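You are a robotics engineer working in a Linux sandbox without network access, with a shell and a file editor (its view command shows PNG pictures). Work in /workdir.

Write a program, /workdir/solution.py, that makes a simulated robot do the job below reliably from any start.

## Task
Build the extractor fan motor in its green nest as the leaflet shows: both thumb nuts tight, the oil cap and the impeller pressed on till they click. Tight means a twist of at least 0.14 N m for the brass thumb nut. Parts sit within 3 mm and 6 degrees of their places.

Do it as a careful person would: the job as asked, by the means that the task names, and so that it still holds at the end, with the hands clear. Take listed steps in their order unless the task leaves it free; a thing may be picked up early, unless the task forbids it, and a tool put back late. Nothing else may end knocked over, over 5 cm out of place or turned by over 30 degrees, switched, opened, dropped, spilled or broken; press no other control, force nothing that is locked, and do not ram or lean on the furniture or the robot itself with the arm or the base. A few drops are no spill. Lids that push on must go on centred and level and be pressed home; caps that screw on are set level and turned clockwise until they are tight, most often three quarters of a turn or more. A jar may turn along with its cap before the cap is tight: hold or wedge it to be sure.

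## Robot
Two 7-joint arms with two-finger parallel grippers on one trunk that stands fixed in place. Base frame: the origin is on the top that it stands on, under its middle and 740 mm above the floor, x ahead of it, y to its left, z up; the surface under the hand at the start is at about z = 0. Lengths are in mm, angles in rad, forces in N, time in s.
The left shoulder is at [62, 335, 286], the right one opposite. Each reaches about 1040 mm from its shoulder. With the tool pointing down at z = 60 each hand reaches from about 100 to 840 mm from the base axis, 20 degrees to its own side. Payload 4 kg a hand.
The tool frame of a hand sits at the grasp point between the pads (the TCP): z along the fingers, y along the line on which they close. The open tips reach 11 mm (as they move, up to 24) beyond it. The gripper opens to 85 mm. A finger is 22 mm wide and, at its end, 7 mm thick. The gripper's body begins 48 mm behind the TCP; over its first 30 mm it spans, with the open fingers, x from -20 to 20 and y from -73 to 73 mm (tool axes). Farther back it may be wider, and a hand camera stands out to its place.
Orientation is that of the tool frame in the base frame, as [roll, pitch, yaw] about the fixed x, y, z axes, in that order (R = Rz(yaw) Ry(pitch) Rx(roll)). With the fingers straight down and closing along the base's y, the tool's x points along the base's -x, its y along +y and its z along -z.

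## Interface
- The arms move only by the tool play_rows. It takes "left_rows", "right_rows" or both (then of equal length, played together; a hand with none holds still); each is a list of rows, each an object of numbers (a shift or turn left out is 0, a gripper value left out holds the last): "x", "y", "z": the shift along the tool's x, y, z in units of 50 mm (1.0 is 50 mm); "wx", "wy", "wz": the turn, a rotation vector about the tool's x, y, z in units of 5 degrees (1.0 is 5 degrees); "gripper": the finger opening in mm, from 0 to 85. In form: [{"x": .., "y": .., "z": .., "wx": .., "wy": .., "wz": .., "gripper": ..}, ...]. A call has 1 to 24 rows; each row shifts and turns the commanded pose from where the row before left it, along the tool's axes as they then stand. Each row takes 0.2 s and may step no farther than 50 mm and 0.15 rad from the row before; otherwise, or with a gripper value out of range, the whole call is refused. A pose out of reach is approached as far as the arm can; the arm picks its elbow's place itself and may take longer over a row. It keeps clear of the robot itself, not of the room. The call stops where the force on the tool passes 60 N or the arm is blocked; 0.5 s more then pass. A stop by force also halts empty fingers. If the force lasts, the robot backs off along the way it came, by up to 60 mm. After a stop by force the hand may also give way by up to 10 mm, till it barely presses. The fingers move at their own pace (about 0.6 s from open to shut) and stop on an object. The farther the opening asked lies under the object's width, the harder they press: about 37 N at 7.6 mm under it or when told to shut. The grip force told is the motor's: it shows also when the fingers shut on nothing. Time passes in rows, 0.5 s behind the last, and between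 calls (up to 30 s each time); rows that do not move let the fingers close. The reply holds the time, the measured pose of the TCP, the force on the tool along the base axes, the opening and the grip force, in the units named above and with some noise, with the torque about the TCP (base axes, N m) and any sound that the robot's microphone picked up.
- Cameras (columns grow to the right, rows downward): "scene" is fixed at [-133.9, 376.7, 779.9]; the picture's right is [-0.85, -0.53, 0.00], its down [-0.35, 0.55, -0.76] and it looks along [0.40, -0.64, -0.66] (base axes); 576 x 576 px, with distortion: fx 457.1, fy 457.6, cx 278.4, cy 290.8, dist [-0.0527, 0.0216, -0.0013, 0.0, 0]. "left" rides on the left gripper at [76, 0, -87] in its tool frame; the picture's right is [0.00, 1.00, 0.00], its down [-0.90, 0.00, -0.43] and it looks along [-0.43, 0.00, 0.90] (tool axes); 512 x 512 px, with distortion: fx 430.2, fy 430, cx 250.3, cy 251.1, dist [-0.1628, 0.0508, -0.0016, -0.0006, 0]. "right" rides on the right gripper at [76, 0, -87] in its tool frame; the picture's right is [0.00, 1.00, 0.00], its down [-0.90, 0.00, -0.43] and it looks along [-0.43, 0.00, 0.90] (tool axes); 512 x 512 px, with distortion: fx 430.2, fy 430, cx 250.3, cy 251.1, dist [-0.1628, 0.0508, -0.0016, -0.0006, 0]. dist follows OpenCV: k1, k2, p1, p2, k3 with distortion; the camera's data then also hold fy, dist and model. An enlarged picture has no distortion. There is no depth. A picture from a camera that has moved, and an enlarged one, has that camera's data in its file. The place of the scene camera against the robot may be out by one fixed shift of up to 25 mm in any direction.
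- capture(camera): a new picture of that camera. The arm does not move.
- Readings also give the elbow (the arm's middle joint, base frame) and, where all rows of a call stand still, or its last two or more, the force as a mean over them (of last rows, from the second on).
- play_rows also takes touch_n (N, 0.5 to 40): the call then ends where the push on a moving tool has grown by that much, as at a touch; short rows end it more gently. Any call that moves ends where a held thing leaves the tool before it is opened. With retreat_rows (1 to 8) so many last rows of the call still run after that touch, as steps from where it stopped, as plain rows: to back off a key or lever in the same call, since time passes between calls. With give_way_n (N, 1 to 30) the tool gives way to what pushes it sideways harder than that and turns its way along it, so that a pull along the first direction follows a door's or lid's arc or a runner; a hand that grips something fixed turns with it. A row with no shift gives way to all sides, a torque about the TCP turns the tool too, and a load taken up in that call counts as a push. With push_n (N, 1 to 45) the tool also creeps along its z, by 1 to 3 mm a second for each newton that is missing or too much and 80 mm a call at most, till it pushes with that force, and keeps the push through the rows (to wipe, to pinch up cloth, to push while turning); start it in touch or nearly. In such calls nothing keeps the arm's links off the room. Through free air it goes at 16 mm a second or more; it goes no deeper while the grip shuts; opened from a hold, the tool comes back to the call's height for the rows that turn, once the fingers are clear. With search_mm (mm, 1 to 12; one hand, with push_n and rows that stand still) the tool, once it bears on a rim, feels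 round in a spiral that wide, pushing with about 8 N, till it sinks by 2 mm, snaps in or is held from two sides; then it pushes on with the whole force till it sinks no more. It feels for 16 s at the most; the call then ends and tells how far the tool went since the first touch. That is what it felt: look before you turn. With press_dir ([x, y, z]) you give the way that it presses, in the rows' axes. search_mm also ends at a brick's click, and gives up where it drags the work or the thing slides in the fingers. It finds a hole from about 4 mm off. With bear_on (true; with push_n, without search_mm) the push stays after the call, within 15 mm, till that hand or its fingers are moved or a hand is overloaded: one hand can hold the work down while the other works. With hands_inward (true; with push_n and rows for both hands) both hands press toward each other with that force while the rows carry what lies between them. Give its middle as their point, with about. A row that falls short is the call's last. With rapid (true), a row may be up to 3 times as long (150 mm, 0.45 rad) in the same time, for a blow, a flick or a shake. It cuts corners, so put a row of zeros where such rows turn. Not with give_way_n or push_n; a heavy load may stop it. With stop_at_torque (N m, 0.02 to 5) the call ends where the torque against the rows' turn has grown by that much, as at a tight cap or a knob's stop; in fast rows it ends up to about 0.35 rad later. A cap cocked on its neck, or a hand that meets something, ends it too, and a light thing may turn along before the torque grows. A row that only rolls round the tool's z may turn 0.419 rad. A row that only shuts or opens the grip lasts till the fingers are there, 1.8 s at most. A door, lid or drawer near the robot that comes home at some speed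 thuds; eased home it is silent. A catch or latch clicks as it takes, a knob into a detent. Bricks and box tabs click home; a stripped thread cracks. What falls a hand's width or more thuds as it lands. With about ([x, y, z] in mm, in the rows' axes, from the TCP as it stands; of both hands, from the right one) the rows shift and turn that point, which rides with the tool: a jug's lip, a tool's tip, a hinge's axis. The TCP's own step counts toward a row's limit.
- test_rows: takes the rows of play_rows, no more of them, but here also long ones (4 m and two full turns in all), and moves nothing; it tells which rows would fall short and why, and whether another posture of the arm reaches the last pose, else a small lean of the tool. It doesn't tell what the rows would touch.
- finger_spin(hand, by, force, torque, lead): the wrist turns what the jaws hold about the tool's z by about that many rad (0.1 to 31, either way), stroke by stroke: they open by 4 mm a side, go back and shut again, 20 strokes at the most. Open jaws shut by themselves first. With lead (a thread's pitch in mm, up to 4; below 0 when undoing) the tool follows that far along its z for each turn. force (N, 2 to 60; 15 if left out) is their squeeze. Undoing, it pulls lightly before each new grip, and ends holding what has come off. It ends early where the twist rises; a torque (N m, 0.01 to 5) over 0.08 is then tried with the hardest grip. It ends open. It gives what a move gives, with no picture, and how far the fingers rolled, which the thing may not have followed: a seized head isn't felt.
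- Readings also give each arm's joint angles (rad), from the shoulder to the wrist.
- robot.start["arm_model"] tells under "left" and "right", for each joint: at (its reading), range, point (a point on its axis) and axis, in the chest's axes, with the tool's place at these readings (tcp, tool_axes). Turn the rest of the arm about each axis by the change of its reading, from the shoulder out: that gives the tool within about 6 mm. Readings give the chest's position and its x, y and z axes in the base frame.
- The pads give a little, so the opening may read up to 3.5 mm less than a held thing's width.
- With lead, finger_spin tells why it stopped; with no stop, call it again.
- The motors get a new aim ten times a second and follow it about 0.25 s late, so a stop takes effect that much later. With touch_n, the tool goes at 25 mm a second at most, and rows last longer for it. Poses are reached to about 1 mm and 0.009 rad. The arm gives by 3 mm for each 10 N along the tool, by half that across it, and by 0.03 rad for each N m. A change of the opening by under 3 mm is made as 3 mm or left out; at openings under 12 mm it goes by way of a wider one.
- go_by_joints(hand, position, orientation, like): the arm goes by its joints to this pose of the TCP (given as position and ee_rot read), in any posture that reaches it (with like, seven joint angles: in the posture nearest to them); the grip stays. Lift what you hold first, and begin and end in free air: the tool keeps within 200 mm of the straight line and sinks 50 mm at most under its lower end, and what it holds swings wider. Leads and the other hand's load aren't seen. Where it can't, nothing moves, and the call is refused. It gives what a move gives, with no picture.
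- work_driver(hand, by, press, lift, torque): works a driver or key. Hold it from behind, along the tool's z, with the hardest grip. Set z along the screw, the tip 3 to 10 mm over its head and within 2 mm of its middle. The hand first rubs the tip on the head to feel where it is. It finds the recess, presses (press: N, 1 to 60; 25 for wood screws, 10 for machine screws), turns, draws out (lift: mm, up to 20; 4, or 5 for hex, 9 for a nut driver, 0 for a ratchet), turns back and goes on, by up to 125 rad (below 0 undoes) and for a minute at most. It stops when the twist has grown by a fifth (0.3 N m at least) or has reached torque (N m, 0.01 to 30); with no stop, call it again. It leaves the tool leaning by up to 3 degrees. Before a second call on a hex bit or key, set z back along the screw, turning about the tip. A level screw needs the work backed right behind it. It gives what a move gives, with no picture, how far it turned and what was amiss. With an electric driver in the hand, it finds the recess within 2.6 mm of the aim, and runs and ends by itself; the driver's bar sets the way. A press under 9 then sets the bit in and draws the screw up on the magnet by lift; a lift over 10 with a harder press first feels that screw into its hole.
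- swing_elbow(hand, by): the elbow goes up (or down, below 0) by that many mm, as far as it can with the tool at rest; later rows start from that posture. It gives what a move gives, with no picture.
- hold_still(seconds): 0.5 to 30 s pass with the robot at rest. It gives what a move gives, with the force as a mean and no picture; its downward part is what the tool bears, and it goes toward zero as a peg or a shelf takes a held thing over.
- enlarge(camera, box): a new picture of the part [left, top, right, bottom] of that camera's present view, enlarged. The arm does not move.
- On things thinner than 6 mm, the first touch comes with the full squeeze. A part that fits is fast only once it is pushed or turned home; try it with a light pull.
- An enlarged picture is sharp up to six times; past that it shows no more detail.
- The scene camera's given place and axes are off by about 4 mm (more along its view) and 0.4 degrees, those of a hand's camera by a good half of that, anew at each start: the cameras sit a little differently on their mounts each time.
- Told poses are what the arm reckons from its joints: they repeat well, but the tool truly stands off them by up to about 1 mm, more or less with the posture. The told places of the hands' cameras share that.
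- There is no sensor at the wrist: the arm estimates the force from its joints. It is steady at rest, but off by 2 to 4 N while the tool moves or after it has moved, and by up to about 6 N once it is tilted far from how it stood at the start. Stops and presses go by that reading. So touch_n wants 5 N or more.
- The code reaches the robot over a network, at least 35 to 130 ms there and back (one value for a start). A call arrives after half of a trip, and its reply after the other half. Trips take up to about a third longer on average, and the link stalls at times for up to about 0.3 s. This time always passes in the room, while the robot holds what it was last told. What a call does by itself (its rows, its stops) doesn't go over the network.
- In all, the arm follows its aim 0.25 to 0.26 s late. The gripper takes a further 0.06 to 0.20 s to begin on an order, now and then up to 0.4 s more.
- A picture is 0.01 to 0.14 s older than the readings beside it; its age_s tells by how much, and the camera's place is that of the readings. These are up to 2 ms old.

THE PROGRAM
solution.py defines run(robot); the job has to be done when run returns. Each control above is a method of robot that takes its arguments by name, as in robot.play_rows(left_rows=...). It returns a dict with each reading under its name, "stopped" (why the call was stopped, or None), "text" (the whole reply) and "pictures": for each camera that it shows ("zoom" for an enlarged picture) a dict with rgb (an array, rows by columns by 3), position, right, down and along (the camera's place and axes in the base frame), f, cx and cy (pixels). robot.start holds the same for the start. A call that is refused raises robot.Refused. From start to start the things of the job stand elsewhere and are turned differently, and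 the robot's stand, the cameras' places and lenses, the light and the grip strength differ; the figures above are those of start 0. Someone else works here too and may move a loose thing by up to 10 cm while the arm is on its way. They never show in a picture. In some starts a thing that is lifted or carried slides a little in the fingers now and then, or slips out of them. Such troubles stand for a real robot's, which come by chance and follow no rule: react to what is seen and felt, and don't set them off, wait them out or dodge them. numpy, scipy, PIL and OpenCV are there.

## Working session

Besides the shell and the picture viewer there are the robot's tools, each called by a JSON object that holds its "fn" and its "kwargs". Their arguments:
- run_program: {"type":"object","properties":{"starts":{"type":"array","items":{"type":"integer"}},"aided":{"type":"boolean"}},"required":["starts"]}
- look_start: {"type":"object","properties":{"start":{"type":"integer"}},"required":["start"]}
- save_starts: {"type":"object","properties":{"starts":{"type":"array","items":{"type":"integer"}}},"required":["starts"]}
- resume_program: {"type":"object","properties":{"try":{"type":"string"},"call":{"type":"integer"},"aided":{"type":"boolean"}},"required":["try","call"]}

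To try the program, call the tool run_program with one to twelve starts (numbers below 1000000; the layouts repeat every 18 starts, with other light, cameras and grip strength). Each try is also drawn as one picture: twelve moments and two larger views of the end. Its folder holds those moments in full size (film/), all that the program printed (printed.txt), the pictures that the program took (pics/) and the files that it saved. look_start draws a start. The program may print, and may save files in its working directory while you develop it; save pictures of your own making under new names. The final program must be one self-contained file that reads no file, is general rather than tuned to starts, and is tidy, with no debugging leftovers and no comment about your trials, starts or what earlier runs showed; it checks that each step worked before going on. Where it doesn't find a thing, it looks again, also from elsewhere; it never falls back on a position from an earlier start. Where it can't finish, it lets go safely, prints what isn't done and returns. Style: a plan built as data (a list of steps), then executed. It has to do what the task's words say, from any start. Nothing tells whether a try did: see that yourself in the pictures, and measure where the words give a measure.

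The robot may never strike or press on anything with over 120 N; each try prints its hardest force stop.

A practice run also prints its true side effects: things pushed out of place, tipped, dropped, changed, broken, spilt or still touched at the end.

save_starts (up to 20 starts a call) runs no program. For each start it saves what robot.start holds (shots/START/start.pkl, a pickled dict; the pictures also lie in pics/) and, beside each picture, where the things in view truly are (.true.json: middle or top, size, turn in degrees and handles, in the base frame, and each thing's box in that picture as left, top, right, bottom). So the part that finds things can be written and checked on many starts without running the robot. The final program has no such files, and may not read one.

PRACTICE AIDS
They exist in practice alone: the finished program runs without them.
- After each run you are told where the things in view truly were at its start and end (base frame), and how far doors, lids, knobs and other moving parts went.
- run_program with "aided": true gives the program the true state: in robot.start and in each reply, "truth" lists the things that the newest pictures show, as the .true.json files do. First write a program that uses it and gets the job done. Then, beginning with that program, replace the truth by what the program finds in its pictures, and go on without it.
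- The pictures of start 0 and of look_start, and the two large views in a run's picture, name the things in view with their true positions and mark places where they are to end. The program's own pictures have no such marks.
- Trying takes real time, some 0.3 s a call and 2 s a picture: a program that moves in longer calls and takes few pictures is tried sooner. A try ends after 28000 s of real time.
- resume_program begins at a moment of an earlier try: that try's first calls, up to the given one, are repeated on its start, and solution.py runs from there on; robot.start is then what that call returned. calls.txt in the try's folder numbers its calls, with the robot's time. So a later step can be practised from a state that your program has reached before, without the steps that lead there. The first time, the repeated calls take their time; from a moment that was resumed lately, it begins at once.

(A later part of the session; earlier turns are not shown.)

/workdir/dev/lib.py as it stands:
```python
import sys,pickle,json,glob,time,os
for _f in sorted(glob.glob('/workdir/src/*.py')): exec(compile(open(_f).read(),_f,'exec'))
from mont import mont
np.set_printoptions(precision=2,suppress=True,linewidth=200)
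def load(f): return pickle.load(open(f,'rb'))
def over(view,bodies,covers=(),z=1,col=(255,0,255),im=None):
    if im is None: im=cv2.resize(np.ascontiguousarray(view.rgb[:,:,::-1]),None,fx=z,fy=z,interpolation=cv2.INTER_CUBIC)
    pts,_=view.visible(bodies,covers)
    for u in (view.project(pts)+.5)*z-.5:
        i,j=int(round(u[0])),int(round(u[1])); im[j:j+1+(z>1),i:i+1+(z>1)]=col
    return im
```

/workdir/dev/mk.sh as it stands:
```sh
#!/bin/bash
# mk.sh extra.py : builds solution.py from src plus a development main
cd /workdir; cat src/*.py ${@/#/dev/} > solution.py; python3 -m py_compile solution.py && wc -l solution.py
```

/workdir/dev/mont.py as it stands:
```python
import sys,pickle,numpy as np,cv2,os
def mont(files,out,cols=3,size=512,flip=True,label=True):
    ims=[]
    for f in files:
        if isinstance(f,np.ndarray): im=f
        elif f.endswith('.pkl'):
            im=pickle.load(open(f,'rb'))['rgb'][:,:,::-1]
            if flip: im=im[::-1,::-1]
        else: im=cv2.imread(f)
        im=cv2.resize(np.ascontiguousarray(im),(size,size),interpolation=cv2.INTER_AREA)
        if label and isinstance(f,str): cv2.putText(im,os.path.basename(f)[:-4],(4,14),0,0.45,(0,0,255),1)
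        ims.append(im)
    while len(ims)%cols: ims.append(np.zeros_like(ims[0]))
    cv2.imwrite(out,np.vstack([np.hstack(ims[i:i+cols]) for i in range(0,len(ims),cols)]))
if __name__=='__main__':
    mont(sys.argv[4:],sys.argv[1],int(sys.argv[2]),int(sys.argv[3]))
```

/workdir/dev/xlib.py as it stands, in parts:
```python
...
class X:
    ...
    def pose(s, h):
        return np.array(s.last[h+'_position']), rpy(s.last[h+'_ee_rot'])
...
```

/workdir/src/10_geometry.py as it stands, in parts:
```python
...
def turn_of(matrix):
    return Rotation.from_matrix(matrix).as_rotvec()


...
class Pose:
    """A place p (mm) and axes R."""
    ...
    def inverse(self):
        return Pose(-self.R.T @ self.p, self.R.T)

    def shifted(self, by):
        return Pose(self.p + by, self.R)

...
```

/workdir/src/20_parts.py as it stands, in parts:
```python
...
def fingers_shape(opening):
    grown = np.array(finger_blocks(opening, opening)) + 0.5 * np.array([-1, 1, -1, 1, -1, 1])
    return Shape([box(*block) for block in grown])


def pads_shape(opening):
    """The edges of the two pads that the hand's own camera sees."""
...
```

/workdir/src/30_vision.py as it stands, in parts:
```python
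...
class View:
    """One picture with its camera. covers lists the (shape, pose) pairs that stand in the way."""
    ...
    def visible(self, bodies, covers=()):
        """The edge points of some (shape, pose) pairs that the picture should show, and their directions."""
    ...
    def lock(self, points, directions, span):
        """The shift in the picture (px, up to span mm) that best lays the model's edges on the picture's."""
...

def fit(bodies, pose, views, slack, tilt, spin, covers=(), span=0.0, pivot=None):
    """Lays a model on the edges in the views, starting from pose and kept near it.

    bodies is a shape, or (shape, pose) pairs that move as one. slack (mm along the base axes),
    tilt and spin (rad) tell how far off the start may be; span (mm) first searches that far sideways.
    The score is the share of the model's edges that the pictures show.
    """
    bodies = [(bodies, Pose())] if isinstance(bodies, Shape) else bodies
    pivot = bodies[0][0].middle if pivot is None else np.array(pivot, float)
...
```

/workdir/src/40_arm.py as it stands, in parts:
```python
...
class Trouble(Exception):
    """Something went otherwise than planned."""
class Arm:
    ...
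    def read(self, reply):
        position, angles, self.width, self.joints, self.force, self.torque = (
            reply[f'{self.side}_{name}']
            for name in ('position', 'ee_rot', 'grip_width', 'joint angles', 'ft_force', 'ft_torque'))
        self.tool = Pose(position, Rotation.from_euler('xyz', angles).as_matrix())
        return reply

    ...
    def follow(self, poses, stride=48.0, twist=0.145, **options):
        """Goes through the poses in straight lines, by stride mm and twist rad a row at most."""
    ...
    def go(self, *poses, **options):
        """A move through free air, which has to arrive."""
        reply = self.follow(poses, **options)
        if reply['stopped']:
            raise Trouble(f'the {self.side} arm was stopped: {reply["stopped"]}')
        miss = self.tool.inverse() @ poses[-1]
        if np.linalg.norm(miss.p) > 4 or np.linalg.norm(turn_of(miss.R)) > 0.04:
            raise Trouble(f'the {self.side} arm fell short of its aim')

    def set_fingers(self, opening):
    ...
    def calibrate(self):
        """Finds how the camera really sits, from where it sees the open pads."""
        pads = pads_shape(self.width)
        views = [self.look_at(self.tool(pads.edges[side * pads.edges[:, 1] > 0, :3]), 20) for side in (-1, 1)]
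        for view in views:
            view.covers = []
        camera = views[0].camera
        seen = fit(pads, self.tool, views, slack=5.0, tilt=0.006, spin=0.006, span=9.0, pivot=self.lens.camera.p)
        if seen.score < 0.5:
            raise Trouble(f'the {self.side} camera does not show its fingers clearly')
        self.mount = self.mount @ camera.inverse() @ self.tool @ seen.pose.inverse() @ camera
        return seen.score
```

```bash
cd /workdir/dev; cat >> lib.py <<'E'
def pic(path):
    d=json.load(open(path.replace('.png','.json'))); d={k:(np.array(v) if isinstance(v,list) else v) for k,v in d.items()}
    d['rgb']=cv2.imread(path)[:,:,::-1].copy(); return d
CAM0=Pose([76,0,-87],np.array([[0,1,0],[-0.9022,0,-0.4313],[-0.4313,0,0.9022]]).T)
def bright(im,g=.6): return (255*(im/255.)**g).astype(np.uint8)
def kept(f):
    d=load(f); v=View(dict(rgb=d['rgb'],position=d['p'],right=d['R'][:,0],down=d['R'][:,1],along=d['R'][:,2],f=d['f'],cx=d['c'][0],cy=d['c'][1]))
    if 'tool' in d: v.tool=Pose(*d['tool']); v.covers=[(fingers_shape(round(d['w'],1)),v.tool)]
    v.more=d; return v
E
cat > t6.py <<'E'
from lib import *
st=load('/workdir/shots/0/start.pkl')
T0=Pose(st['right_position'],Rotation.from_euler('xyz',st['right_ee_rot']).as_matrix()); C=T0.inverse()@View(st['pictures']['right']).camera
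print(C.p,C.R)
ims=[]
for a,b in ((6,7),(8,9)):
    V=[View(pic(f'/workdir/runs/009_start0/pics/00{k}_zoom.png')) for k in (a,b)]
    T=V[0].camera@C.inverse(); pads=pads_shape(85.1)
    for v in V:
        p,d=v.visible([(pads,T)]); print(v.lock(p,d,9))
    t=time.time()
    f=fit(pads,T,V,slack=5.,tilt=.006,spin=.006,span=9.,pivot=C.p); print(time.time()-t)
    M=V[0].camera.inverse()@T@f.pose.inverse()@V[0].camera; print(f.score,M.p,turn_of(M.R)*100)
    ims+=[bright(over(v,[(pads,f.pose)],z=2)) for v in V]
mont(ims,'/workdir/tmp/m.png',2,600)
E
python3 t6.py
```

```text
[ 75.04  -0.66 -86.82] [[ 0.   -0.9  -0.43]
 [ 1.    0.    0.  ]
 [-0.   -0.43  0.9 ]]
[ 5.75 -8.63]
[-11.34  -8.51]
0.028328895568847656
0.9371700927282732 [ 0.44  0.81 -3.54] [-0.23  0.01  0.28]
[ 0.   34.89]
[-20.05   2.86]
0.026249170303344727
0.7136523397768321 [ 0.48 -2.27 -2.93] [ 0.03 -0.29  0.2 ]
```

View /workdir/tmp/m.png

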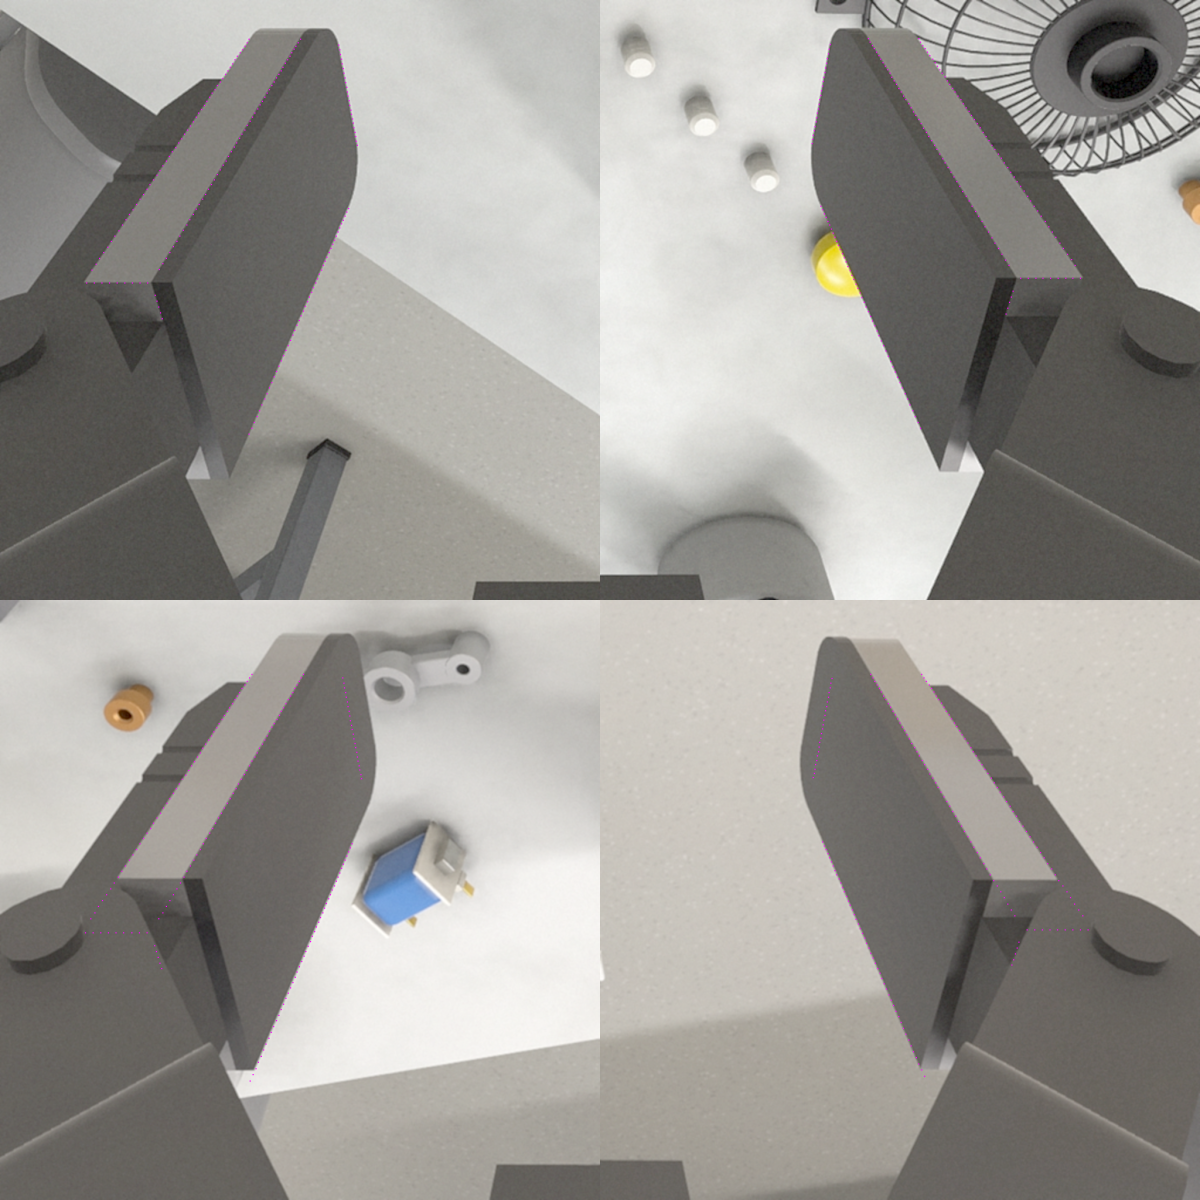

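```bash
cd /workdir; python3 - <<'E'
p='src/40_arm.py'; s=open(p).read()
s=s.replace("""        seen = fit(pads, self.tool, views, slack=5.0, tilt=0.006, spin=0.006, span=9.0, pivot=self.lens.camera.p)
        if seen.score < 0.5:""","""        seen = best(fit(pads, self.tool.shifted(camera.R[:, 2] * depth), views, slack=5.0, tilt=0.006, spin=0.006,
                        span=8.0, pivot=self.lens.camera.p) for depth in np.arange(-12, 13, 3))
        if seen.score < 0.7:""")
s=s.replace("""        reply = self.follow(poses, **options)
        if reply['stopped']:
            raise Trouble(f'the {self.side} arm was stopped: {reply["stopped"]}')
        miss = self.tool.inverse() @ poses[-1]
        if np.linalg.norm(miss.p) > 4 or np.linalg.norm(turn_of(miss.R)) > 0.04:
            raise Trouble(f'the {self.side} arm fell short of its aim')
""","""        for way, allowed in ((poses, 1.5), (poses[-1:], 3.0)):
            reply = self.follow(way, **options)
            if reply['stopped']:
                raise Trouble(f'the {self.side} arm was stopped: {reply["stopped"]}')
            miss = self.tool.inverse() @ poses[-1]
            miss = max(np.linalg.norm(miss.p), 120 * np.linalg.norm(turn_of(miss.R)))
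            if miss < allowed:
                return
            if miss > 25:
                break
        raise Trouble(f'the {self.side} arm fell short of its aim')
""")
open(p,'w').write(s)
p='src/30_vision.py'; s=open(p).read()
s=s.replace("""def fit(bodies""","""def best(fits):
    return max(fits, key=lambda found: found.score)


def fit(bodies""")
open(p,'w').write(s)
E
dev/mk.sh e7.py
```

```text
690 solution.py
```

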